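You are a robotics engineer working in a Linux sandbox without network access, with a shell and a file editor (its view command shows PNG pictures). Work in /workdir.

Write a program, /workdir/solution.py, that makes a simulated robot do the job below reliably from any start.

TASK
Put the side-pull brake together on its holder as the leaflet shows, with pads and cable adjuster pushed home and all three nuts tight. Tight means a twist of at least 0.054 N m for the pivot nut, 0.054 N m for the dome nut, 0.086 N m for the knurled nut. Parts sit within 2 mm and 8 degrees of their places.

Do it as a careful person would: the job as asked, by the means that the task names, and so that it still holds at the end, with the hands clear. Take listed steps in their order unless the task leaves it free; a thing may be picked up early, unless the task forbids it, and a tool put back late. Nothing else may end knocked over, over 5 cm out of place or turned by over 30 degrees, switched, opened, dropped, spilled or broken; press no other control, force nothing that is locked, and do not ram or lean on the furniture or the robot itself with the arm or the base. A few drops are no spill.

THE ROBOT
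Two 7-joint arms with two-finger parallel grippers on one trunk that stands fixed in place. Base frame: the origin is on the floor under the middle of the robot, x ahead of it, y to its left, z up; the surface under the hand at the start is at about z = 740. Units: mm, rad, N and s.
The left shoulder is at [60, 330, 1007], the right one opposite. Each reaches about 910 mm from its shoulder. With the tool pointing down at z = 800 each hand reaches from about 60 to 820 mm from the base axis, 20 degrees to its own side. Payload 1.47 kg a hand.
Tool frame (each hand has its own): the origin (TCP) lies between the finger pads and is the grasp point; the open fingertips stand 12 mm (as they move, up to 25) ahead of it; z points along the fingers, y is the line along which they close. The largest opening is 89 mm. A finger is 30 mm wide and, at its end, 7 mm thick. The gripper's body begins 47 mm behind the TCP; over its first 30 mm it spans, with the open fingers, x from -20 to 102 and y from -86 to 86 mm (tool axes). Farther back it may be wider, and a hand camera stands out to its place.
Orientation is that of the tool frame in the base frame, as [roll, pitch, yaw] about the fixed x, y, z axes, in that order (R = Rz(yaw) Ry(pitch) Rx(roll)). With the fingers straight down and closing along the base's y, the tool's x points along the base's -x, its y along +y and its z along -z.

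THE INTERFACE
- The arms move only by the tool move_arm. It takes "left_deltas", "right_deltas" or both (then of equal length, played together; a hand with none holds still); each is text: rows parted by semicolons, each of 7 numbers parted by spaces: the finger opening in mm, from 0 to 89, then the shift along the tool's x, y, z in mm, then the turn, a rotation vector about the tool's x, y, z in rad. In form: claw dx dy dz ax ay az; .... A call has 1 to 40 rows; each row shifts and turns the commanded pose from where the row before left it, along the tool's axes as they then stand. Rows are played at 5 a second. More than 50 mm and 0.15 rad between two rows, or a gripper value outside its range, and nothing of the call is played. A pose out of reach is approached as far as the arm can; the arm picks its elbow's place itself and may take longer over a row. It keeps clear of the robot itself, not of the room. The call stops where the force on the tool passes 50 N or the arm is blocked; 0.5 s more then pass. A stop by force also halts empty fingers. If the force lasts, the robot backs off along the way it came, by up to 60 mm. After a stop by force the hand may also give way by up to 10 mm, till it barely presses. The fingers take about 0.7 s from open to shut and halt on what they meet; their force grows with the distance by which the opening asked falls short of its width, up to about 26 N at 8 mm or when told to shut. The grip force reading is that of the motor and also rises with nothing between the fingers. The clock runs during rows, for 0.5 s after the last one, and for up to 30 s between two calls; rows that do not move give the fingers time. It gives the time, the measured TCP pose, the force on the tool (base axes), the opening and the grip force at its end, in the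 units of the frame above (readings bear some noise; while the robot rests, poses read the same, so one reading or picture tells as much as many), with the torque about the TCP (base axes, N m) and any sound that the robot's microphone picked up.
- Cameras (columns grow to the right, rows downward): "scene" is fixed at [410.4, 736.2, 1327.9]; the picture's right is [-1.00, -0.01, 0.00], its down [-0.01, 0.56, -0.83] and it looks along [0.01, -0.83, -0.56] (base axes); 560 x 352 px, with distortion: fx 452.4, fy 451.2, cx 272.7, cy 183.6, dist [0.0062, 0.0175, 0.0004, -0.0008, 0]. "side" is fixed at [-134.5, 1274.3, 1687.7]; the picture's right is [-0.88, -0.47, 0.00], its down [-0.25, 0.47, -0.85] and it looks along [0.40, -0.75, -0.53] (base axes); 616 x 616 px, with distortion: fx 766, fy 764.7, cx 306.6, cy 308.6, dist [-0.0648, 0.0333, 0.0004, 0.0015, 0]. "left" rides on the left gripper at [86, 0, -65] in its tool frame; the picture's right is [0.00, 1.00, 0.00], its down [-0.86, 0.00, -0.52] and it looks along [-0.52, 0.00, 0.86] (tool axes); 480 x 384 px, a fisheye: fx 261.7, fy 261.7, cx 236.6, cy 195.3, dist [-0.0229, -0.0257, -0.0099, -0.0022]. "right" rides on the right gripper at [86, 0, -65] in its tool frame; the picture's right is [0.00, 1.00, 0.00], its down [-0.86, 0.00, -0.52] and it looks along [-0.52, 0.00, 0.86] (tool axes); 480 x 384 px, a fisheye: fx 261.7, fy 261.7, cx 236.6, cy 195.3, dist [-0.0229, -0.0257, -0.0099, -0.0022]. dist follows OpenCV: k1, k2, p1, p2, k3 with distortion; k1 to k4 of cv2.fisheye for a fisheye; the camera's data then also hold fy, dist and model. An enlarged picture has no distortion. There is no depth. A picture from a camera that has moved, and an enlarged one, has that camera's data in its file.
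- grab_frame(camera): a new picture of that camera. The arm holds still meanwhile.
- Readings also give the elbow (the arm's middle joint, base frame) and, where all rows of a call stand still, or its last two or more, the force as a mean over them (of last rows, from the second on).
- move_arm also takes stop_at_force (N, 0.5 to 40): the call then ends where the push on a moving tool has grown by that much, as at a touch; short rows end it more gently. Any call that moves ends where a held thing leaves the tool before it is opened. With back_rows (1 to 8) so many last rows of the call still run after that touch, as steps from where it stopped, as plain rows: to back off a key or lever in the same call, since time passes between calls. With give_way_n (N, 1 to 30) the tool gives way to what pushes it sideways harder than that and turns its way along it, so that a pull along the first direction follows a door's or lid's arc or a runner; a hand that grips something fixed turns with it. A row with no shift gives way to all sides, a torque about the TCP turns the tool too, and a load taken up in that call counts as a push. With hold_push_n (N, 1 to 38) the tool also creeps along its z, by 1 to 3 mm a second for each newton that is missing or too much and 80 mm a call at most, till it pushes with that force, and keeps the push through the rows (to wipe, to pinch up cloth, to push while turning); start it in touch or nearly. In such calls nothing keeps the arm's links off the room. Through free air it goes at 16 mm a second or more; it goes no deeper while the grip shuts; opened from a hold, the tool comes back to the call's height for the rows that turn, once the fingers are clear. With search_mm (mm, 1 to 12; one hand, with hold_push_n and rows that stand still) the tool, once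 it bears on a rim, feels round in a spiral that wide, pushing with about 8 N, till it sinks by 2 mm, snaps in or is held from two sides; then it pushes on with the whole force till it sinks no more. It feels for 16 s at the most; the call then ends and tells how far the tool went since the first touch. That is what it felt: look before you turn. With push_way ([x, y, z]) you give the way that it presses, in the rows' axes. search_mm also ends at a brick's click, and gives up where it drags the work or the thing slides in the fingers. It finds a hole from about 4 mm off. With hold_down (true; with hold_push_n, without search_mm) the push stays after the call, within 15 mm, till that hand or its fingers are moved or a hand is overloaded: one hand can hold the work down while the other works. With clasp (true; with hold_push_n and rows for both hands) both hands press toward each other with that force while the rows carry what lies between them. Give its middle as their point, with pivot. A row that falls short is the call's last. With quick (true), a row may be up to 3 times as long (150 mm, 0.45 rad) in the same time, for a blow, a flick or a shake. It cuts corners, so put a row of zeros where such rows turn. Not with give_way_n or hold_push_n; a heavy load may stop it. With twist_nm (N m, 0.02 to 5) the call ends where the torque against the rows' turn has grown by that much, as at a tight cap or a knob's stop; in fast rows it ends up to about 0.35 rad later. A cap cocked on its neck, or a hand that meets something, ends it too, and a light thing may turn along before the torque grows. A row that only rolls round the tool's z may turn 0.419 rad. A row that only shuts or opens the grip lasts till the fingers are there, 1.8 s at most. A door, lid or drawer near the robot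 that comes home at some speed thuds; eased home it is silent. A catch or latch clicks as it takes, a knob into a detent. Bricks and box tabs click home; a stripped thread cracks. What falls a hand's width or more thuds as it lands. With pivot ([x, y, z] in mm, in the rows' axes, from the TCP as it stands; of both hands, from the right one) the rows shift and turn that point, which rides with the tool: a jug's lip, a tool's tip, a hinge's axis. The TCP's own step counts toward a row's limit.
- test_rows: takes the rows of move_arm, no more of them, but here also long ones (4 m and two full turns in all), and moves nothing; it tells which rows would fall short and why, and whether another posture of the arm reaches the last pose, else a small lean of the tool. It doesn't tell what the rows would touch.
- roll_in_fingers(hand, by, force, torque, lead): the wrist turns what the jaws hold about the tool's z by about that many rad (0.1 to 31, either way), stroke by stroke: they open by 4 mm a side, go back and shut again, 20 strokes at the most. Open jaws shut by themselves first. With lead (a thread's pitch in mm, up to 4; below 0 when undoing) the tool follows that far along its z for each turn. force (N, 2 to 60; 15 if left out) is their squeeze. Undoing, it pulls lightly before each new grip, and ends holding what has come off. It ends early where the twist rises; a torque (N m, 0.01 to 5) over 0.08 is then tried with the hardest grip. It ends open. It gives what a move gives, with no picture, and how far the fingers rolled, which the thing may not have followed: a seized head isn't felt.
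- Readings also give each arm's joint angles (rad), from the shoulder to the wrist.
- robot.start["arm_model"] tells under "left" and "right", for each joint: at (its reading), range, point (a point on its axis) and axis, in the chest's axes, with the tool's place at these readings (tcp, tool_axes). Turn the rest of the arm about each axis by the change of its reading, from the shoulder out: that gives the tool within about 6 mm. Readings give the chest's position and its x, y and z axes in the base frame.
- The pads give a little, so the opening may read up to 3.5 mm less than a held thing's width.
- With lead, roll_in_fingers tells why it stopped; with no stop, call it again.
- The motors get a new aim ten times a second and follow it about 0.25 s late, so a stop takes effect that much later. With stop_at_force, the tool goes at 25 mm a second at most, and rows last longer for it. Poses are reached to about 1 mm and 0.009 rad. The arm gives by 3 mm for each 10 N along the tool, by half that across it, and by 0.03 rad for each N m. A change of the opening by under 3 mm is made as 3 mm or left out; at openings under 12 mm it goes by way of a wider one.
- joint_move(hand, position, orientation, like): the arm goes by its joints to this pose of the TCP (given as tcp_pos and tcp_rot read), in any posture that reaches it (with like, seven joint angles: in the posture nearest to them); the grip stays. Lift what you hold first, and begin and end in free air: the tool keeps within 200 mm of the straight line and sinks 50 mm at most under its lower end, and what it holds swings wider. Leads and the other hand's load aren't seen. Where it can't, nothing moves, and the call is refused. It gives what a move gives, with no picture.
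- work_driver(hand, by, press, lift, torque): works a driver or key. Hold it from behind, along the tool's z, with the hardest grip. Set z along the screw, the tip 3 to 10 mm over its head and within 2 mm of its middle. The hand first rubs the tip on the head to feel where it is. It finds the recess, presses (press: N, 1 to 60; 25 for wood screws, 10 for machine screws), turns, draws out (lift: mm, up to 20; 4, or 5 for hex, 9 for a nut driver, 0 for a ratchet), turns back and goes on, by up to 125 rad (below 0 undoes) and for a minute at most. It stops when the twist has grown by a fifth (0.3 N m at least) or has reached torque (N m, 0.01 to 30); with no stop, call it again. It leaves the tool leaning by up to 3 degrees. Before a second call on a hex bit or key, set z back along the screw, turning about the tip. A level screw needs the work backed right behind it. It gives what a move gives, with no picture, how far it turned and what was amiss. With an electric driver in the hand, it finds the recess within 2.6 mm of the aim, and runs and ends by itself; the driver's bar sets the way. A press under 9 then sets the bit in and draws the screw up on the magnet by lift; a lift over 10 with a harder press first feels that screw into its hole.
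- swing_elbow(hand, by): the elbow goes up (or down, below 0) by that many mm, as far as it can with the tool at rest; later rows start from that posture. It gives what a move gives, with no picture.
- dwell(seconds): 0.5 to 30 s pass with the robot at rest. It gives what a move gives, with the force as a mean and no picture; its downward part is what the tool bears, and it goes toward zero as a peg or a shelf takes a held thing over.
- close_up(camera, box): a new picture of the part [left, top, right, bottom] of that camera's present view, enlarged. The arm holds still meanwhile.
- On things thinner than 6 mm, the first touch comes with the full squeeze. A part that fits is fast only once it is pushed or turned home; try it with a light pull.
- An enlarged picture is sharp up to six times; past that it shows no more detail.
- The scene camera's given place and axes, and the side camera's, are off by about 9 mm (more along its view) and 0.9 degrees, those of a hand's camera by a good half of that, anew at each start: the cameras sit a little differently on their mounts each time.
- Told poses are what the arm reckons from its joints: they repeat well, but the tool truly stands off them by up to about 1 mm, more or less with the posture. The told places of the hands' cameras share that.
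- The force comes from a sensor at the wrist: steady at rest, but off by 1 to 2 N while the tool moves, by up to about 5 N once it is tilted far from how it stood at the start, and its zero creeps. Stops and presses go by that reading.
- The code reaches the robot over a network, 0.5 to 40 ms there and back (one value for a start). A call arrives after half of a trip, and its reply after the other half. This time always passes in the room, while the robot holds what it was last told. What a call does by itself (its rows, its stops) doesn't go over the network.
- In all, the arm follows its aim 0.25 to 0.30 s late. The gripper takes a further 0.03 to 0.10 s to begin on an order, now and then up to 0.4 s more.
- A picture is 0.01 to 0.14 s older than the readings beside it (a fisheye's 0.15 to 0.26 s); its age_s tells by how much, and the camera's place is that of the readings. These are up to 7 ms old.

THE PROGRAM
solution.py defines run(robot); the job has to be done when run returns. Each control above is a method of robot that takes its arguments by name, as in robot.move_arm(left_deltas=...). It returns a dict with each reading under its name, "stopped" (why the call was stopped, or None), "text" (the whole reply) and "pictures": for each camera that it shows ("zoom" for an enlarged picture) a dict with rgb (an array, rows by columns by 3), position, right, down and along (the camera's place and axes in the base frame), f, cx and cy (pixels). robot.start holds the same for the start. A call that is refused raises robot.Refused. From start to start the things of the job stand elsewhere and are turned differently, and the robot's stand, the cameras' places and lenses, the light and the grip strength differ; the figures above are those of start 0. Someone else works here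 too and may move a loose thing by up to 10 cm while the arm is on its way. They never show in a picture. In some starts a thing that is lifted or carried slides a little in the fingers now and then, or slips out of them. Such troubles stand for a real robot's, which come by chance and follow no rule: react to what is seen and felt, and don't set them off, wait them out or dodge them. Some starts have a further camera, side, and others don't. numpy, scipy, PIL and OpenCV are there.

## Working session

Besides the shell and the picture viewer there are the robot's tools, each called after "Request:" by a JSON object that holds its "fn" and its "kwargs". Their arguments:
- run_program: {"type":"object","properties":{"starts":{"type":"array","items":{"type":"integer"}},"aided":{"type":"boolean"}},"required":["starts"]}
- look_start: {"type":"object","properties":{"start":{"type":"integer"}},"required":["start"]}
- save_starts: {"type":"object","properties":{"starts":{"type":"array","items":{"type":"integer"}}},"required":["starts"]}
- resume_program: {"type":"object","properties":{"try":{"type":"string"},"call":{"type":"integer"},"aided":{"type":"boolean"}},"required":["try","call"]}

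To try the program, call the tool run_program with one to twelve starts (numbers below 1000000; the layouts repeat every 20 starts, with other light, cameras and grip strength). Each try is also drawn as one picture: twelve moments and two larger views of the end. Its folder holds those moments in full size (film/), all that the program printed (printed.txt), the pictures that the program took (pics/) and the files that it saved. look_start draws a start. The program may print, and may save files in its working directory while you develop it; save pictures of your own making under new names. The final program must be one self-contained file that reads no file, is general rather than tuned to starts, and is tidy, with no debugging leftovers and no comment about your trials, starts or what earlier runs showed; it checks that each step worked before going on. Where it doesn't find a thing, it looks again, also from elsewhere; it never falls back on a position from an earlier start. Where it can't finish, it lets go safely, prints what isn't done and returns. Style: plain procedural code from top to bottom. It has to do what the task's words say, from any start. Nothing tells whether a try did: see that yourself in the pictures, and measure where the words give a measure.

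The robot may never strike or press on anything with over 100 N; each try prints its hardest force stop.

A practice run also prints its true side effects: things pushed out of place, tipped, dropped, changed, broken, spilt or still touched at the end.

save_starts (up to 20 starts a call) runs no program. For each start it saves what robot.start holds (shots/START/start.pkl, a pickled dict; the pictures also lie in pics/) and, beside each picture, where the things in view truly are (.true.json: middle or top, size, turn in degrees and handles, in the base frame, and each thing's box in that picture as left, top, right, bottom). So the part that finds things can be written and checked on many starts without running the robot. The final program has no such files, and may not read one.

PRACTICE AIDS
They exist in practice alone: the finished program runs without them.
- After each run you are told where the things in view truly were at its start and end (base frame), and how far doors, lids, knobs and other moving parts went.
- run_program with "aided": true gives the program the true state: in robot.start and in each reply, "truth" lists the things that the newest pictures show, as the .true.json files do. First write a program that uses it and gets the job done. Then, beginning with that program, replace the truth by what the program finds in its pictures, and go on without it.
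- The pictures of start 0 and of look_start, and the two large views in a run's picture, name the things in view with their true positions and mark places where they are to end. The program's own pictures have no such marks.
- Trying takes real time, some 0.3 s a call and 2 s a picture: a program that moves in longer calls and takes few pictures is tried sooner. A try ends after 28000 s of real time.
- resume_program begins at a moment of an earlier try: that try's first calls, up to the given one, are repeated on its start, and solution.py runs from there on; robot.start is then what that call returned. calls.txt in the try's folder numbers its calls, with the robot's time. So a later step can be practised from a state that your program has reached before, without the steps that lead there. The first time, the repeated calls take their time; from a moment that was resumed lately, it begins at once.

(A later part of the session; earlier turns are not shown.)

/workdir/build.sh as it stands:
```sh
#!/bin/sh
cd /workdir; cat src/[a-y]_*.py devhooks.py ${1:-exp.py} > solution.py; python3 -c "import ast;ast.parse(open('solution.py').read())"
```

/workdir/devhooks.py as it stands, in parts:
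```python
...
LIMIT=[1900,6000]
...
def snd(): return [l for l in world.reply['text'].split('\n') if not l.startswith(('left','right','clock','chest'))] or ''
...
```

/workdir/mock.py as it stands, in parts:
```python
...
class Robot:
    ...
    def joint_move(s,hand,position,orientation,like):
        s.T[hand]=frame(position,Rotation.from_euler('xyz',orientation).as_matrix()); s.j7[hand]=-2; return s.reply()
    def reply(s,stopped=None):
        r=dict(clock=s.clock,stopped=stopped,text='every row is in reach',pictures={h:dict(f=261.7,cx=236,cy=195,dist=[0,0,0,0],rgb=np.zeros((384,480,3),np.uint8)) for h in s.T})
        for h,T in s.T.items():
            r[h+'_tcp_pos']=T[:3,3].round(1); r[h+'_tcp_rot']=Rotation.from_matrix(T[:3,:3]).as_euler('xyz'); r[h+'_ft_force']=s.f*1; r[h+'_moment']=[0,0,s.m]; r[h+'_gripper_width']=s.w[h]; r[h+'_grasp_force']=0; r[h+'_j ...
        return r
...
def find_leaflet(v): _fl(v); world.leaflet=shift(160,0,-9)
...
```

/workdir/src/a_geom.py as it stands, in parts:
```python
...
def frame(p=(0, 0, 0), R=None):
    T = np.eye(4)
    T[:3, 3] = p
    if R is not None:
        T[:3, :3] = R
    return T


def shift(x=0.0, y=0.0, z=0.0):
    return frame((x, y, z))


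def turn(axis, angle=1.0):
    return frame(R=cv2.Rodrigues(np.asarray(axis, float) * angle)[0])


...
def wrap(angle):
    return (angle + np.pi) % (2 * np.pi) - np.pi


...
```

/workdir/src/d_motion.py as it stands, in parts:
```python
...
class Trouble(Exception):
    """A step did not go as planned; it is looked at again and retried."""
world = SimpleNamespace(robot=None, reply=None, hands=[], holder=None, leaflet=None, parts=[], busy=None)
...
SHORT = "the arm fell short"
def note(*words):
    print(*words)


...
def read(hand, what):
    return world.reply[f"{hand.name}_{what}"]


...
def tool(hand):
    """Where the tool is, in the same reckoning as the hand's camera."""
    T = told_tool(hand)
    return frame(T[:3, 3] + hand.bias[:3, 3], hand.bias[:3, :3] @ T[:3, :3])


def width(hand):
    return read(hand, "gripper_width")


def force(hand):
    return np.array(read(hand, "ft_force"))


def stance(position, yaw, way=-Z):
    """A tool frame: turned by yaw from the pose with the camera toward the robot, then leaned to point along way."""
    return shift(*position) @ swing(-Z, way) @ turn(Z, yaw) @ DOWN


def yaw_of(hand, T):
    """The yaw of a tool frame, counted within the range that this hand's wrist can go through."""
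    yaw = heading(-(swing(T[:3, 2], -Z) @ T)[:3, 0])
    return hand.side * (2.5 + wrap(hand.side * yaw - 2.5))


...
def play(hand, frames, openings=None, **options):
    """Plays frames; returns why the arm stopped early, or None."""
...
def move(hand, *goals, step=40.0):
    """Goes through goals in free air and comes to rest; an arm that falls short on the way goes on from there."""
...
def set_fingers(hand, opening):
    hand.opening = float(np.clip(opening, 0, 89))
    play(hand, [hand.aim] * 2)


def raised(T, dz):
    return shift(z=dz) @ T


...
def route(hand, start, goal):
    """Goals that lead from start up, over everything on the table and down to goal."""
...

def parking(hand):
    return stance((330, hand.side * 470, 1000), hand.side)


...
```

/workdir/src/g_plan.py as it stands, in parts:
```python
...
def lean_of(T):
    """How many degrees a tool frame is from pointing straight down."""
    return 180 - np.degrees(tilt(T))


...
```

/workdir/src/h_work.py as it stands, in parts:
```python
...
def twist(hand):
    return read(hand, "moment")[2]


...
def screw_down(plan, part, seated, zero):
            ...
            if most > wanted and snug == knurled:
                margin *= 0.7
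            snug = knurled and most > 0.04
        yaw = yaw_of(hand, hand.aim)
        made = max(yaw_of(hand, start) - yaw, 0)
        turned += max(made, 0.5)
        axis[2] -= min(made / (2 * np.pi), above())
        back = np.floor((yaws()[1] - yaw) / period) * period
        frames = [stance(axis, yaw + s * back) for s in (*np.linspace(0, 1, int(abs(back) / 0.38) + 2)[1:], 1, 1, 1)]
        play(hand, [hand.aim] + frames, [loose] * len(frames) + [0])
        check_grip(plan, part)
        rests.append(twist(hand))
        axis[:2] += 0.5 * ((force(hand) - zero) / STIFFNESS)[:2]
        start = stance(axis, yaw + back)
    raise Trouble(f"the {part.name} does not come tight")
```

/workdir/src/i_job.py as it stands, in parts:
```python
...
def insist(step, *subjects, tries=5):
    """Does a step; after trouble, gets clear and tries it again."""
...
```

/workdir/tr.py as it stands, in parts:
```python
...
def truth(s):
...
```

```bash
cd /workdir; cat tr.py; for s in 207 209; do awk '/PLAN fitting_plans knurled/{f=1} f' runs/044_start$s/log.txt | cut -c1-170 | head -16; python3 -c "
from tr import *
t=truth($s%20)
t=t if not isinstance(t,dict) else t.values()
print([x for x in t if 'knurl' in str(x)])"; done; awk '/PLAN fitting_plans knurled/{f=1} f' runs/044_start207/log.txt | grep -E "END|TIGHT"; awk '/PLAN fitting_plans knurled/{f=1} f' runs/044_start209/log.txt | grep -E "END|TIGHT"; tail -5 runs/045_start301/calls.txt | cut -c1-300
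```

```text
import json,glob,pickle
def truth(s):
    best={}
    out=[]
    for c in ['scene','right','left','side']:
        try: t=json.load(open(f'shots/{s}/pics/000_{c}.true.json'))['things']
        except: continue
        for x in t:
            k=(x['name'],tuple(x['centre']))
            if k not in best: best[k]=x; out.append(x)
    return out
if __name__=='__main__':
  for s in range(20):
    st=pickle.load(open(f'shots/{s}/start.pkl','rb'))
    print('==',s,list(st['pictures']),st['left_tcp_pos'],st['right_tcp_pos'],st['chest position'],st['pictures']['scene']['position'])
    print('; '.join(f"{x['name'].replace('brake ','')} {[int(v) for v in x['centre']]} y{x['yaw']:.0f} t{x['tilt']}" for x in sorted(truth(s),key=lambda x:x['name'])))
441 PLAN fitting_plans knurled nut right 0.5 24 [ 0.   0.  26.8] yaws -2.07 -1.58 leans [0. 0.] z 42.0 unreachable 0
445 hover knurled nut 0.73 [-0.7 -0.4  0. ] 64
452 reached False [ 0.07 -0.08 -0.12] [ 0.5 -0.2  0.4]
453 closed 16.0 16 24.6 [ 0.5 -0.3  0.5]
458 held knurled nut [-0.36  0.01 -0.  ] [-0. -0. -0.] 0.89 65
458 holder [-0.26 -0.56 -0.05] 0.71 at [-1.4  0.1] 0.1 arms [(-0.7, array([ 0.1, -0. ]))]
460 above [ 0.01  0.46 -3.73]
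464 advance 0.53 [ 0.4 -0.9  2.1]
464 entry [-0.19  0.26  3.37] [ 0.4 -0.9  2.1]
464 range -4.6 -0.1
466 stroke False 0.0 5.5 [1.4 1.5 1.8] 0.01 16.0 
474 stroke False 3.0 5.0 [-0.2  0.  -0.2] 0.0 15.6 
479 stroke False 7.5 4.3 [0.  0.3 0. ] 0.0 16.0 
483 stroke False 8.7 4.1 [0.3 0.  0.2] -0.01 16.0 
487 stroke False 9.9 3.9 [-0.1  0.2  0. ] 0.0 16.0 
492 stroke False 11.1 3.7 [ 0.1 -0.2 -0.5] 0.0 16.0 
[{'name': 'knurled nut', 'centre': [471.0, -47.0, 753.0], 'size': [16.0, 16.0, 8.0], 'yaw': 17.0, 'tilt': 0, 'foot_top_z': [749.0, 757.0], 'box': [295, 229, 305, 236]}]
353 PLAN fitting_plans knurled nut right 0.5 24 [ 0.   0.  26.8] yaws -1.3 -1.57 leans [0. 0.] z 42.0 unreachable 0
356 hover knurled nut 0.74 [-0.3 -0.4  0. ] 55
363 reached False [-0.26 -0.37 -0.6 ] [0.3 0.1 0.1]
364 closed 15.9 16 28.1 [0.2 0.1 0. ]
370 held knurled nut [-0.36 -0.   -0.  ] [-0. -0. -0.] 0.84 56
370 holder [-0.69  0.38  0.1 ] 0.59 at [-0.1  0.8] -0.0 arms [(-0.6, array([0.1, 0.1]))]
371 above [ 0.28  0.24 -3.57]
375 advance -0.13 [ 0.2 -0.5 -0.2]
375 entry [-0.02  0.44  4.03] [ 0.2 -0.5 -0.2]
375 range -4.6 -0.1
377 stroke False 0.0 5.2 [-0.2  0.3 -0.3] 0.01 15.9 
382 stroke False 3.0 4.7 [ 0.1 -0.3  0.2] 0.0 15.9 
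386 stroke True 4.2 4.6 [-0.1  0.3 -0.1] -0.01 15.9 stopped in row 5 (right hand): the torque grew by the amount asked; th
386  before wrench tool -182.7 twist -0.01 w 15.9 F 27.8 truth [(-24.0, 800.0)]
391   wrench [-0.01  0.02  0.    0.01  0.    0.01] 0.106 15.9
391  after wrench tool -197.0 twist 0.01 w 15.9 F 27.7 truth [(-39.0, 800.0)]
[{'name': 'knurled nut', 'centre': [400.0, -140.0, 753.0], 'size': [16.0, 16.0, 8.0], 'yaw': -90.0, 'tilt': 0, 'foot_top_z': [749.0, 757.0], 'box': [237, 264, 247, 273]}]
700 TIGHT knurled nut 0.11 turns 7.94 0
700 END tool -151.0 twist 0.17 w 16.0 F 25.3 truth [(22.0, 795.0)]
576 TIGHT knurled nut 0.1 turns 7.37 0
576 END tool -220.0 twist 0.1 w 15.9 F 28.2 truth [(-138.0, 795.0)]
1132 1582.5 s test_rows
1133 1583.8 s move_arm
1134 1586.0 s move_arm
1135 1586.0 s close_up
1136 1589.7 s move_arm
```

```bash
cd /workdir; cp -r src src_bak_1040; python3 - <<'E'
import re
p='src/d_motion.py'; s=open(p).read()
i=s.index('def parking(hand):'); 
new='''def arrives(hand, *goals):
    """Moves through goals; returns False where the arm falls short."""
    try:
        move(hand, *goals)
    except Trouble as trouble:
        if str(trouble) != SHORT:
            raise
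        return False
    return True


def by_joints(hand, positions, like):
    """Takes an arm by its joints, in a given posture, to the first of some positions to which there is a way."""
    for x, y, z in positions if hand.aim[2, 3] > 870 else ():
        angles = Rotation.from_matrix(stance((x, y, z), hand.side)[:3, :3]).as_euler("xyz")
        with suppress(world.robot.Refused):
            world.reply = world.robot.joint_move(hand=hand.name, position=[x, hand.side * y, z],
                                                 orientation=angles.tolist(), like=like)
            hand.aim = tool(hand)
            note("unwound", hand.name, (x, y, z), read(hand, "joint angles"), snd())
            return
    raise Trouble(f"the {hand.name} arm cannot change its posture")


def unwind(hand):
    """Parks an arm in the posture that leaves its shoulder and its wrist free to turn."""
    by_joints(hand, ((330, 470, 1000), (400, 600, 1100), (200, 640, 1000), (450, 250, 1100)),
              [0.1, -0.6, -0.5, 2.4, -0.3, 1.35, -2.2])


def park(hand):
    """Takes a hand up and off to its own side."""
    over = raised(hand.aim, max(940 - hand.aim[2, 3], 0))
    if not arrives(hand, over, stance((330, hand.side * 470, 1000), hand.side)):
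        unwind(hand)


def start_afresh(hand):
    """Brings an arm back over the board in its best posture."""
    note("WOUND", hand.name, read(hand, "joint angles"), hand.aim[:3, 3].round())
    park(hand)
    unwind(hand)
    by_joints(hand, [(480, 100, 1000)], [0.6, 0.1, -0.2, 2.0, 0, 1.2, -1.8])


def wound_up(hand):
    return abs(read(hand, "joint angles")[0]) > 2.5


def travel(hand, goal, opening=None):
    """Goes over everything to goal; an arm that falls short or winds up its shoulder on the way comes once more."""
    for again in (False, True):
        goals = route(hand, hand.aim, goal)
        if opening not in (None, hand.opening) and arrives(hand, goals[0]):
            hand.opening = opening
        if opening in (None, hand.opening) and arrives(hand, *goals) and (again or not wound_up(hand)):
            return
        if not again:
            start_afresh(hand)
    raise Trouble(SHORT)


def take_turn(hand):
    """Gives the room over the board to one hand, with its wrist bent the usual way."""
    if world.busy not in (None, hand):
        park(world.busy)
    world.busy = hand
    if wound_up(hand) or read(hand, "joint angles")[5] < 0:
        start_afresh(hand)
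'''
s=s[:i]+new
open(p,'w').write(s)
p='src/h_work.py'; s=open(p).read()
s=s.replace("for s in (*np.linspace(0, 1, int(abs(back) / 0.38) + 2)[1:], 1, 1, 1)]","for s in (*np.linspace(0, 1, int(abs(back) / 0.38) + 2), 1, 1, 1)]")
open(p,'w').write(s)
E
head -20 src/a_geom.py; grep -n "parking" src/*.py
```

```text
from functools import lru_cache
from itertools import count, product
from types import SimpleNamespace

import numpy as np
import cv2
from scipy.interpolate import CubicSpline
from scipy.spatial.transform import Rotation

X, Y, Z = np.eye(3)


# ---------------------------------------------------------------- frames

def unit(v):
    v = np.asarray(v, float)
    return v / np.maximum(np.linalg.norm(v, axis=-1, keepdims=True), 1e-12)


def frame(p=(0, 0, 0), R=None):
```

```bash
cd /workdir; sed -i 's/^from functools import lru_cache/from contextlib import suppress\nfrom functools import lru_cache/' src/a_geom.py
python3 - <<'E'
import pickle
for s in (0,11): print(pickle.load(open(f'shots/{s}/start.pkl','rb'))['left_tcp_pos'])
E
cat > exp.py <<'E'
LIMIT[:]=[2200,6000]
def tyaw(hand):
    r=world.robot.grab_frame(camera=hand.name)
    t=r.get('truth'); t=t['things'] if isinstance(t,dict) else t
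    return [(x['yaw'],x['centre'][2]) for x in t if 'knurl' in x['name']]
def tr(hand,*tag): note(*tag,'tool',round(np.degrees(yaw_of(hand,hand.aim)),1),'twist',twist(hand),'w',width(hand),'F',read(hand,'grasp_force'),force(hand),'truth',tyaw(hand))
class Enough(Exception): pass
_stroke=stroke; TOT=[0]
def stroke(hand,start,*a):
    if TOT[0]==0: tr(hand,'ENTRY')
    if TOT[0]>35.4: hand.start=start; raise Enough()
    y=yaw_of(hand,start); r=_stroke(hand,start,*a); TOT[0]+=y-yaw_of(hand,hand.aim); return r
def wrench(hand,*a): return 0
_sd=screw_down
def screw_down(plan,part,seated,zero):
    try: _sd(plan,part,seated,zero)
    except Enough: pass
    hand=plan.hand; at=hand.start[:3,3].copy(); y=yaw_of(hand,hand.start); at[2]=seated[2,3]-0.2
    tr(hand,'START',round(TOT[0],2))
    def regrip(dz=0,dx=0):
        set_fingers(hand,21); move(hand,stance(at+Z*dz,y)@shift(dx)); set_fingers(hand,0); set_fingers(hand,0)
    def go(step,span,dz=0,dx=0,**o):
        r=play(hand,[stance(at+Z*dz,y-a)@shift(dx) for a in [0]+list(np.arange(step,span+1e-6,step))],**o); return r and r[:18]
    thr=0.035; misses=0
    for k in range(22):
        regrip(); t0=tyaw(hand); r=go(0.03,0.9,twist_nm=thr); t1=tyaw(hand)
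        note('RAMP thr',round(thr,3),r,'hand',round(np.degrees(yaw_of(hand,hand.aim)-y),1),'nut',t0,t1,'twist',twist(hand),force(hand))
        moved=abs(wrap(np.radians(t1[0][0]-t0[0][0])))>0.15 if t0 and t1 else True
        if r and not (moved and thr<0.05 and abs(twist(hand))<0.0): thr+=0.015 if TOT[0]+y-yaw_of(hand,hand.aim)>37.2 else 0; misses=0
        elif not moved: misses+=1
        TOT[0]+=y-yaw_of(hand,hand.aim)
        if misses>=2: break
    for name,step,span,kw in (('mid',0.14,1.12,{}),('fast',0.4,1.2,{}),('deep',0.1,1.0,dict(dz=-1.2)),('shallow',0.1,1.0,dict(dz=2.5)),('edge',0.05,0.6,dict(dx=12)),('quick',1.2,1.2,dict(quick=True)),('slow',0.01,0.39,{})):
        try:
            for k in range(3):
                regrip(kw.get('dz',0),kw.get('dx',0)); t0=tyaw(hand); c=world.reply['clock']; r=go(step,span,**kw); note('TECH',name,r,'nut',t0,tyaw(hand),'twist',twist(hand),'dt',round(world.reply['clock']-c,1),force(hand))
            if name in('mid','deep','shallow','edge'):
                for thr in (0.1,0.13,0.16):
                    regrip(kw.get('dz',0),kw.get('dx',0)); r=go(0.04,0.6,twist_nm=thr,**kw); note('  PEAK',name,thr,r,tyaw(hand))
                    if not r: break
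        except Trouble as t: note('TECH',name,t)
    set_fingers(hand,22); move(hand,stance(at+Z*1.5,y))
    for tq in (0.1,0.13,0.16,0.5):
        world.reply=world.robot.roll_in_fingers(hand=hand.name,by=1.5,force=60,torque=tq); hand.aim=tool(hand); note(tq,snd()); tr(hand,'rolled')
        move(hand,stance(at+Z*1.5,y))
    regrip()
def fk(hand,q):
    m=world.robot.start['arm_model'][hand.name]; T=np.eye(4)
    for a,p,ax,v in zip(m['at'],m['point'],m['axis'],q):
        T=T@shift(*p)@turn(np.array(ax,float),v-a)@shift(*-np.array(p))
    return shift(*world.robot.start['chest position'])@T@frame(m['tcp'],np.array(m['tool_axes']).T)
def postures():
    for hand in world.hands:
        hand.site=shift(450,0,749)
        if read(hand,'joint angles')[6]>0: unwind(hand)
        park(hand)
    for hand in world.hands[::-1]:
      world.busy=hand
      for q in ([0.836, 0.171, 0.618, 3.033, 0.941, -1.15, -0.038],[2.913, -1.155, -1.368, 2.365, 1.607, -1.445, -3.0],[2.2, -1.0, -1.36, 1.73, 2.157, -1.64, -3.0],[2.99, -0.827, -2.108, 1.646, -0.777, 1.126, -0.482],[2.525, -0.456, -2.197, 2.25, -0.724, 0.679, -1.765],[-2.573, -0.358, 2.873, 2.215, -2.564, 0.216, 2.822],[2.623, -0.508, -1.758, 2.875, -2.585, 1.117, 2.552],[3.0, -1.237, -1.587, 1.567, 2.142, -1.511, -1.438]):
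        T=fk(hand,q); T=raised(T,max(900-T[2,3],0)); ok=False
        for via in (None,(330,470,1000),(480,100,1000),(300,300,1100)):
            try:
                if via: move(hand,stance((via[0],hand.side*via[1],via[2]),hand.side))
                world.reply=world.robot.joint_move(hand=hand.name,position=T[:3,3].tolist(),orientation=Rotation.from_matrix(T[:3,:3]).as_euler('xyz').tolist(),like=q); hand.aim=tool(hand); ok=True; break
            except (world.robot.Refused,Trouble) as e: note('  setup',e)
        note('POSTURE',hand.name,q,ok,T[:3,3].round(),round(lean_of(T)),read(hand,'joint angles'))
        try:
            take_turn(hand); travel(hand,stance((351,hand.side*15,884),0),89.0); note('  OK',read(hand,'joint angles'))
        except Trouble as t: note('  FAILED',t,read(hand,'joint angles'))
      park(hand)
def assemble():
    if np.round(world.robot.start['left_tcp_pos'])[0] in (378,377): return postures()
    views=[]
    for hand in world.hands:
        if read(hand,'joint angles')[6]>0: unwind(hand)
    for hand in world.hands:
        insist(calibrate, hand, tries=3)
        views += insist(survey, hand)
    find_leaflet(views)
    insist(search, views, [world.parts[k] for k in (0,1,2,3,5,9,10,12,13)] and world.parts)
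    for k in (0,1,2,3,12,13): insist(add_part,world.parts[k],tries=3 if k<13 else 1)
E
./build.sh exp.py; python3 -c "import solution" ; rm -f log.txt views.pk; for s in 301 315 309 316; do python3 - <<E
import pickle
print(pickle.load(open('shots/%d/start.pkl'%($s%20),'rb'))['left_tcp_pos'])
E
done
```

```text
[377.5, 267.8, 1100.0]
[466.4, 247.2, 1011.5]
[446.6, 121.6, 989.9]
[389.3, 250.3, 1067.5]
[411.4, 212.2, 1062.5]
[387.6, 55.0, 1052.9]
```

Request:
{"fn": "run_program", "kwargs": {"starts": [0,301,315,309,316], "aided": true}}

```text
start 0: the program ran to its end; ended at 267 s after 107 calls; force stops 0; side effects: none; picture: runs/046_start0/film.png
truly, at the start (base frame, mm): pivot spacer middle [577.0, 272.0, 753.0], turned 47.0 degrees; return spring middle [585.0, 170.0, 760.0], turned -90.0 degrees; brass washer middle [520.0, 245.0, 758.0], turned -90.0 degrees; red brake arm middle [573.0, -228.0, 752.0], turned 42.0 degrees; nylon washer middle [520.0, 200.0, 758.0], turned -90.0 degrees; silver brake arm middle [426.0, -145.0, 765.0], turned -99.0 degrees; brass washer middle [520.0, 155.0, 758.0], turned -90.0 degrees; brake pad middle [332.0, -48.0, 761.0], turned 128.0 degrees; brake pad middle [437.0, 95.0, 770.0], turned 28.0 degrees; cable adjuster middle [392.0, 245.0, 755.0], turned -90.0 degrees; cable washer middle [460.0, 155.0, 758.0], turned -90.0 degrees; pivot nut middle [460.0, 245.0, 759.0], turned -90.0 degrees; dome nut middle [460.0, 200.0, 762.0], turned -90.0 degrees; knurled nut middle [398.0, 82.0, 753.0], turned -174.0 degrees; brake holder middle [521.0, 36.0, 779.0], turned -90.0 degrees; brake board middle [495.0, 30.0, 758.0], turned -90.0 degrees
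truly, at the end (base frame, mm): pivot spacer middle [577.0, 272.0, 753.0], turned 47.0 degrees; return spring middle [585.0, 170.0, 760.0], turned -90.0 degrees; brass washer middle [520.0, 245.0, 758.0], turned -90.0 degrees; red brake arm middle [573.0, -228.0, 752.0], turned 42.0 degrees; nylon washer middle [520.0, 200.0, 758.0], turned -90.0 degrees; silver brake arm middle [426.0, -145.0, 765.0], turned -99.0 degrees; brass washer middle [520.0, 155.0, 758.0], turned -90.0 degrees; brake pad middle [332.0, -48.0, 761.0], turned 128.0 degrees; brake pad middle [437.0, 95.0, 770.0], turned 28.0 degrees; cable adjuster middle [392.0, 245.0, 755.0], turned -90.0 degrees; cable washer middle [460.0, 155.0, 758.0], turned -90.0 degrees; pivot nut middle [460.0, 245.0, 759.0], turned -90.0 degrees; dome nut middle [460.0, 200.0, 762.0], turned -90.0 degrees; knurled nut middle [398.0, 82.0, 753.0], turned -174.0 degrees

start 301: the program ran to its end; ended at 798 s after 513 calls; force stops 0; side effects: none; picture: runs/046_start301/film.png
truly, at the start (base frame, mm): pivot spacer middle [517.0, 111.0, 753.0], turned -100.0 degrees; return spring middle [535.0, 20.0, 760.0], turned -90.0 degrees; brass washer middle [470.0, 95.0, 758.0], turned -90.0 degrees; red brake arm middle [544.0, -299.0, 759.0], turned -12.0 degrees; nylon washer middle [470.0, 50.0, 758.0], turned -90.0 degrees; silver brake arm middle [398.0, -277.0, 756.0], turned 146.0 degrees; brass washer middle [470.0, 5.0, 758.0], turned -90.0 degrees; brake pad middle [433.0, 144.0, 761.0], turned -179.0 degrees; brake pad middle [368.0, -153.0, 770.0], turned 62.0 degrees; cable adjuster middle [342.0, 95.0, 755.0], turned -90.0 degrees; cable washer middle [410.0, 5.0,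 758.0], turned -90.0 degrees; pivot nut middle [410.0, 95.0, 759.0], turned -90.0 degrees; dome nut middle [410.0, 50.0, 762.0], turned -90.0 degrees; knurled nut middle [385.0, -62.0, 753.0], turned -42.0 degrees; brake holder middle [471.0, -114.0, 779.0], turned -90.0 degrees; brake board middle [445.0, -120.0, 758.0], turned -90.0 degrees
truly, at the end (base frame, mm): pivot spacer middle [485.0, -120.0, 771.0], turned 169.0 degrees; return spring middle [474.0, -120.0, 778.0], turned -90.0 degrees; brass washer middle [470.0, 95.0, 758.0], turned -90.0 degrees; red brake arm middle [459.0, -107.0, 784.0], turned -90.0 degrees; nylon washer middle [470.0, 50.0, 758.0], turned -90.0 degrees; silver brake arm middle [398.0, -277.0, 756.0], turned 146.0 degrees; brass washer middle [485.0, -120.0, 782.0], turned -17.0 degrees; brake pad middle [433.0, 144.0, 761.0], turned -179.0 degrees; brake pad middle [368.0, -153.0, 770.0], turned 62.0 degrees; cable adjuster middle [343.0, 95.0, 756.0], turned -90.0 degrees; cable washer middle [481.0, -64.0, 790.0], turned -115.0 degrees; pivot nut middle [410.0, 95.0, 759.0], turned -90.0 degrees; dome nut middle [410.0, 50.0, 762.0], turned -90.0 degrees; knurled nut middle [481.0, -64.0, 795.0], turned -141.0 degrees; brake board middle [445.0, -120.0, 758.0], turned -90.0 degrees

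start 315: the program ran to its end; ended at 866 s after 561 calls; force stops 0; side effects: none; picture: runs/046_start315/film.png
truly, at the start (base frame, mm): pivot spacer middle [592.0, 174.0, 749.0], turned 87.0 degrees; return spring middle [535.0, 170.0, 760.0], turned -90.0 degrees; brass washer middle [470.0, 245.0, 758.0], turned -90.0 degrees; red brake arm middle [532.0, -195.0, 760.0], turned 3.0 degrees; nylon washer middle [470.0, 200.0, 758.0], turned -90.0 degrees; silver brake arm middle [273.0, -85.0, 747.0], turned 165.0 degrees; brass washer middle [470.0, 155.0, 758.0], turned -90.0 degrees; brake pad middle [287.0, 30.0, 761.0], turned 80.0 degrees; brake pad middle [393.0, 125.0, 770.0], turned 5.0 degrees; cable adjuster middle [342.0, 245.0, 755.0], turned -90.0 degrees; cable washer middle [410.0, 155.0, 758.0], turned -90.0 degrees; pivot nut middle [410.0, 245.0, 759.0], turned -90.0 degrees; dome nut middle [410.0, 200.0, 762.0], turned -90.0 degrees; knurled nut middle [369.0, 12.0, 753.0], turned -23.0 degrees; brake holder middle [471.0, 36.0, 779.0], turned -90.0 degrees; brake board middle [445.0, 30.0, 758.0], turned -90.0 degrees
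truly, at the end (base frame, mm): pivot spacer middle [485.0, 30.0, 771.0], turned 58.0 degrees; return spring middle [475.0, 31.0, 778.0], turned -91.0 degrees; brass washer middle [470.0, 245.0, 758.0], turned -90.0 degrees; red brake arm middle [460.0, 43.0, 784.0], turned -92.0 degrees; nylon washer middle [470.0, 200.0, 758.0], turned -90.0 degrees; silver brake arm middle [273.0, -85.0, 747.0], turned 165.0 degrees; brass washer middle [485.0, 30.0, 782.0], turned -151.0 degrees; brake pad middle [287.0, 30.0, 761.0], turned 80.0 degrees; brake pad middle [393.0, 125.0, 770.0], turned 5.0 degrees; cable adjuster middle [342.0, 245.0, 756.0], turned -90.0 degrees; cable washer middle [482.0, 86.0, 790.0], turned -59.0 degrees; pivot nut middle [410.0, 245.0, 759.0], turned -90.0 degrees; dome nut middle [410.0, 200.0, 762.0], turned -90.0 degrees; knurled nut middle [483.0, 86.0, 795.0], turned -53.0 degrees

start 309: the program ran to its end; ended at 815 s after 518 calls; force stops 0; side effects: none; picture: runs/046_start309/film.png
truly, at the start (base frame, mm): pivot spacer middle [616.0, 164.0, 753.0], turned -143.0 degrees; return spring middle [585.0, 70.0, 760.0], turned -90.0 degrees; brass washer middle [520.0, 145.0, 758.0], turned -90.0 degrees; red brake arm middle [574.0, -242.0, 766.0], turned -90.0 degrees; nylon washer middle [520.0, 100.0, 758.0], turned -90.0 degrees; silver brake arm middle [428.0, -256.0, 756.0], turned 111.0 degrees; brass washer middle [520.0, 55.0, 758.0], turned -90.0 degrees; brake pad middle [381.0, -111.0, 770.0], turned 162.0 degrees; brake pad middle [426.0, -8.0, 770.0], turned 144.0 degrees; cable adjuster middle [392.0, 145.0, 755.0], turned -90.0 degrees; cable washer middle [460.0, 55.0, 758.0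], turned -90.0 degrees; pivot nut middle [460.0, 145.0, 759.0], turned -90.0 degrees; dome nut middle [460.0, 100.0, 762.0], turned -90.0 degrees; knurled nut middle [400.0, -140.0, 753.0], turned -90.0 degrees; brake holder middle [521.0, -64.0, 779.0], turned -90.0 degrees; brake board middle [495.0, -70.0, 758.0], turned -90.0 degrees
truly, at the end (base frame, mm): pivot spacer middle [535.0, -70.0, 771.0], turned -69.0 degrees; return spring middle [525.0, -70.0, 778.0], turned -90.0 degrees; brass washer middle [520.0, 145.0, 758.0], turned -90.0 degrees; red brake arm middle [509.0, -58.0, 784.0], turned -90.0 degrees; nylon washer middle [520.0, 100.0, 758.0], turned -90.0 degrees; silver brake arm middle [428.0, -256.0, 756.0], turned 111.0 degrees; brass washer middle [535.0, -71.0, 782.0], turned -150.0 degrees; brake pad middle [381.0, -111.0, 770.0], turned 162.0 degrees; brake pad middle [426.0, -8.0, 770.0], turned 144.0 degrees; cable adjuster middle [393.0, 145.0, 755.0], turned -90.0 degrees; cable washer middle [531.0, -15.0, 790.0], turned -155.0 degrees; pivot nut middle [460.0, 145.0, 759.0], turned -90.0 degrees; dome nut middle [460.0, 100.0, 762.0], turned -90.0 degrees; knurled nut middle [531.0, -14.0, 795.0], turned -131.0 degrees

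start 316: the program ran to its end; ended at 864 s after 549 calls; force stops 0; side effects: none; picture: runs/046_start316/film.png
truly, at the start (base frame, mm): pivot spacer middle [547.0, -206.0, 753.0], turned 2.0 degrees; return spring middle [535.0, 20.0, 760.0], turned -90.0 degrees; brass washer middle [470.0, 95.0, 758.0], turned -90.0 degrees; red brake arm middle [538.0, -335.0, 758.0], turned 77.0 degrees; nylon washer middle [470.0, 50.0, 758.0], turned -90.0 degrees; silver brake arm middle [328.0, -105.0, 751.0], turned -63.0 degrees; brass washer middle [470.0, 5.0, 758.0], turned -90.0 degrees; brake pad middle [389.0, 144.0, 761.0], turned 170.0 degrees; brake pad middle [345.0, -25.0, 770.0], turned -90.0 degrees; cable adjuster middle [342.0, 95.0, 755.0], turned -90.0 degrees; cable washer middle [410.0, 5.0, 758.0], turned -90.0 degrees; pivot nut middle [410.0, 95.0, 759.0], turned -90.0 degrees; dome nut middle [410.0, 50.0, 762.0], turned -90.0 degrees; knurled nut middle [572.0, -108.0, 753.0], turned -126.0 degrees; brake holder middle [471.0, -114.0, 779.0], turned -90.0 degrees; brake board middle [445.0, -120.0, 758.0], turned -90.0 degrees
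truly, at the end (base frame, mm): pivot spacer middle [484.0, -120.0, 771.0], turned -13.0 degrees; return spring middle [474.0, -120.0, 778.0], turned -92.0 degrees; brass washer middle [470.0, 95.0, 758.0], turned -90.0 degrees; red brake arm middle [459.0, -107.0, 784.0], turned -91.0 degrees; nylon washer middle [470.0, 50.0, 758.0], turned -90.0 degrees; silver brake arm middle [328.0, -105.0, 751.0], turned -63.0 degrees; brass washer middle [485.0, -120.0, 782.0], turned -106.0 degrees; brake pad middle [389.0, 144.0, 761.0], turned 170.0 degrees; brake pad middle [345.0, -25.0, 770.0], turned -90.0 degrees; cable adjuster middle [342.0, 95.0, 756.0], turned -90.0 degrees; cable washer middle [482.0, -64.0, 790.0], turned -114.0 degrees; pivot nut middle [410.0, 95.0, 759.0], turned -90.0 degrees; dome nut middle [410.0, 50.0, 762.0], turned -90.0 degrees; knurled nut middle [482.0, -64.0, 795.0], turned -175.0 degrees; brake board middle [445.0, -120.0, 758.0], turned -90.0 degrees
```

```bash
cd /workdir; cut -c1-170 runs/046_start0/log.txt | grep -v "^[0-9]* SHORT"; grep -c SHORT runs/046_start0/log.txt
```

```text
9 POSTURE left [0.836, 0.171, 0.618, 3.033, 0.941, -1.15, -0.038] True [293.  47. 900.] 60 [0.937, 0.077, 0.543, 3.042, 0.983, -1.066, -0.054]
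9 WOUND left [0.937, 0.077, 0.543, 3.042, 0.983, -1.066, -0.054] [293.  47. 900.]
21 unwound left (330, 470, 1000) [0.143, -0.689, -0.494, 2.466, -0.314, 1.318, -2.313] 
22 unwound left (330, 470, 1000) [0.145, -0.689, -0.492, 2.466, -0.314, 1.318, -2.313] 
24 unwound left (480, 100, 1000) [0.602, 0.01, -0.103, 1.934, -0.002, 1.199, -1.641] 
28   OK [0.763, -0.021, 0.066, 2.32, 0.0, 0.84, -2.309]
31 POSTURE left [2.913, -1.155, -1.368, 2.365, 1.607, -1.445, -3.0] True [328.  28. 900.] 23 [2.889, -1.068, -1.354, 2.346, 1.677, -1.384, -3.03]
31 WOUND left [2.889, -1.068, -1.354, 2.346, 1.677, -1.384, -3.03] [328.  28. 900.]
39 unwound left (330, 470, 1000) [0.148, -0.691, -0.501, 2.468, -0.318, 1.316, -2.306] 
40 unwound left (330, 470, 1000) [0.15, -0.691, -0.499, 2.466, -0.318, 1.318, -2.306] 
42 unwound left (480, 100, 1000) [0.597, 0.009, -0.098, 1.936, 0.0, 1.194, -1.644] 
46   OK [0.757, -0.023, 0.07, 2.32, 0.003, 0.846, -2.311]
50 POSTURE left [2.2, -1.0, -1.36, 1.73, 2.157, -1.64, -3.0] True [ 465.  332. 1000.] 1 [2.204, -1.016, -1.349, 1.73, 2.147, -1.651, -2.991]
50 WOUND left [2.204, -1.016, -1.349, 1.73, 2.147, -1.651, -2.991] [ 465.  332. 1000.]
58 unwound left (330, 470, 1000) [0.14, -0.693, -0.49, 2.47, -0.314, 1.314, -2.311] 
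59 unwound left (330, 470, 1000) [0.14, -0.691, -0.49, 2.47, -0.314, 1.314, -2.311] 
62 unwound left (480, 100, 1000) [0.597, 0.005, -0.099, 1.937, 0.002, 1.197, -1.646] 
65   OK [0.756, -0.016, 0.068, 2.318, 0.002, 0.841, -2.316]
68 POSTURE left [2.99, -0.827, -2.108, 1.646, -0.777, 1.126, -0.482] True [535. -19. 900.] 0 [2.95, -0.794, -2.0, 1.583, -0.752, 1.26, -0.497]
68 WOUND left [2.95, -0.794, -2.0, 1.583, -0.752, 1.26, -0.497] [535. -18. 899.]
74 unwound left (330, 470, 1000) [0.143, -0.693, -0.489, 2.473, -0.319, 1.314, -2.306] 
76 unwound left (480, 100, 1000) [0.604, 0.012, -0.099, 1.932, 0.0, 1.197, -1.634] 
79   OK [0.759, -0.026, 0.063, 2.321, 0.003, 0.848, -2.325]
82 POSTURE left [2.525, -0.456, -2.197, 2.25, -0.724, 0.679, -1.765] True [509. 188. 900.] 5 [2.182, -0.192, -1.813, 2.192, -0.333, 0.876, -2.049]
84   OK [2.155, -0.087, -1.319, 2.327, -0.122, 0.84, -2.224]
90 POSTURE left [-2.573, -0.358, 2.873, 2.215, -2.564, 0.216, 2.822] True [564. 174. 900.] 45 [-2.131, -0.117, 2.33, 2.295, -1.946, 0.045, 2.107]
96   OK [-1.361, 0.031, 2.189, 2.314, -0.03, 0.85, -2.29]
102 POSTURE left [2.623, -0.508, -1.758, 2.875, -2.585, 1.117, 2.552] True [327.  30. 900.] 60 [1.941, -0.761, -1.059, 2.934, -2.255, 0.965, 2.087]
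109   OK [2.466, -0.829, -1.457, 2.251, -0.899, 1.201, -1.651]
113 POSTURE left [3.0, -1.237, -1.587, 1.567, 2.142, -1.511, -1.438] True [398.  44. 900.] 14 [3.004, -1.222, -1.555, 1.545, 2.155, -1.55, -1.435]
113 WOUND left [3.004, -1.222, -1.555, 1.545, 2.155, -1.55, -1.435] [397.  44. 900.]
125 unwound left (330, 470, 1000) [0.147, -0.695, -0.497, 2.47, -0.318, 1.316, -2.309] 
126 unwound left (330, 470, 1000) [0.148, -0.695, -0.496, 2.47, -0.318, 1.316, -2.309] 
128 unwound left (480, 100, 1000) [0.59, 0.009, -0.091, 1.937, -0.002, 1.196, -1.644] 
132   OK [0.75, -0.019, 0.077, 2.316, 0.005, 0.848, -2.313]
139 POSTURE right [0.836, 0.171, 0.618, 3.033, 0.941, -1.15, -0.038] True [293. -47. 900.] 60 [0.915, 0.072, 0.569, 3.042, 0.988, -1.059, -0.061]
139 WOUND right [0.915, 0.072, 0.569, 3.042, 0.988, -1.059, -0.061] [293. -48. 900.]
150 unwound right (330, 470, 1000) [0.134, -0.688, -0.487, 2.47, -0.311, 1.314, -2.316] 
151 unwound right (330, 470, 1000) [0.134, -0.688, -0.485, 2.47, -0.311, 1.314, -2.316] 
153 unwound right (480, 100, 1000) [0.602, 0.009, -0.101, 1.936, -0.002, 1.197, -1.642] 
157   OK [0.759, -0.017, 0.066, 2.316, 0.002, 0.846, -2.311]
160 POSTURE right [2.913, -1.155, -1.368, 2.365, 1.607, -1.445, -3.0] True [328. -28. 900.] 23 [2.89, -1.066, -1.358, 2.344, 1.679, -1.384, -3.028]
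160 WOUND right [2.89, -1.066, -1.358, 2.344, 1.679, -1.384, -3.028] [328. -28. 900.]
170 unwound right (330, 470, 1000) [0.143, -0.689, -0.492, 2.468, -0.318, 1.318, -2.306] 
170 unwound right (330, 470, 1000) [0.143, -0.689, -0.49, 2.468, -0.318, 1.318, -2.306] 
172 unwound right (480, 100, 1000) [0.606, 0.014, -0.101, 1.929, -0.002, 1.203, -1.642] 
175   OK [0.757, -0.023, 0.063, 2.321, 0.007, 0.84, -2.32]
179 POSTURE right [2.2, -1.0, -1.36, 1.73, 2.157, -1.64, -3.0] True [ 465. -332. 1000.] 1 [2.203, -1.014, -1.349, 1.731, 2.147, -1.649, -2.99]
179 WOUND right [2.203, -1.014, -1.349, 1.731, 2.147, -1.649, -2.99] [ 465. -332. 1000.]
187 unwound right (330, 470, 1000) [0.134, -0.691, -0.485, 2.473, -0.314, 1.312, -2.309] 
188 unwound right (330, 470, 1000) [0.136, -0.691, -0.485, 2.471, -0.314, 1.312, -2.309] 
190 unwound right (480, 100, 1000) [0.607, 0.005, -0.108, 1.939, 0.0, 1.194, -1.642] 
194   OK [0.768, -0.019, 0.061, 2.316, 0.003, 0.848, -2.318]
197 POSTURE right [2.99, -0.827, -2.108, 1.646, -0.777, 1.126, -0.482] True [535.  19. 900.] 0 [2.946, -0.796, -1.998, 1.585, -0.752, 1.255, -0.496]
197 WOUND right [2.946, -0.796, -1.998, 1.585, -0.752, 1.255, -0.496] [536.  19. 899.]
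203 unwound right (330, 470, 1000) [0.145, -0.693, -0.492, 2.471, -0.319, 1.316, -2.306] 
206 unwound right (480, 100, 1000) [0.606, 0.005, -0.11, 1.937, 0.002, 1.197, -1.642] 
209   OK [0.766, -0.019, 0.061, 2.32, 0.002, 0.843, -2.314]
212 POSTURE right [2.525, -0.456, -2.197, 2.25, -0.724, 0.679, -1.765] True [ 509. -188.  900.] 5 [2.126, -0.232, -1.749, 2.196, -0.387, 0.881, -2.005]
214   OK [2.257, -0.154, -1.412, 2.32, -0.206, 0.86, -2.159]
220 POSTURE right [-2.573, -0.358, 2.873, 2.215, -2.564, 0.216, 2.822] True [ 564. -173.  900.] 45 [-2.157, -0.112, 2.36, 2.299, -1.946, 0.054, 2.103]
227   OK [-1.365, 0.04, 2.192, 2.321, -0.038, 0.841, -2.286]
233 POSTURE right [2.623, -0.508, -1.758, 2.875, -2.585, 1.117, 2.552] True [326. -30. 900.] 60 [1.934, -0.761, -1.058, 2.932, -2.257, 0.955, 2.086]
239   OK [2.468, -0.831, -1.456, 2.251, -0.901, 1.208, -1.648]
243 POSTURE right [3.0, -1.237, -1.587, 1.567, 2.142, -1.511, -1.438] True [397. -44. 900.] 14 [3.004, -1.236, -1.539, 1.545, 2.14, -1.559, -1.424]
243 WOUND right [3.004, -1.236, -1.539, 1.545, 2.14, -1.559, -1.424] [398. -44. 900.]
255 unwound right (330, 470, 1000) [0.159, -0.698, -0.501, 2.47, -0.325, 1.318, -2.295] 
256 unwound right (330, 470, 1000) [0.159, -0.696, -0.501, 2.47, -0.325, 1.318, -2.295] 
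258 unwound right (480, 100, 1000) [0.539, 0.01, -0.044, 1.936, 0.002, 1.194, -1.644] 
262   OK [0.703, -0.023, 0.124, 2.321, 0.005, 0.845, -2.32]
267 REAL 347 cpu 1
40
```

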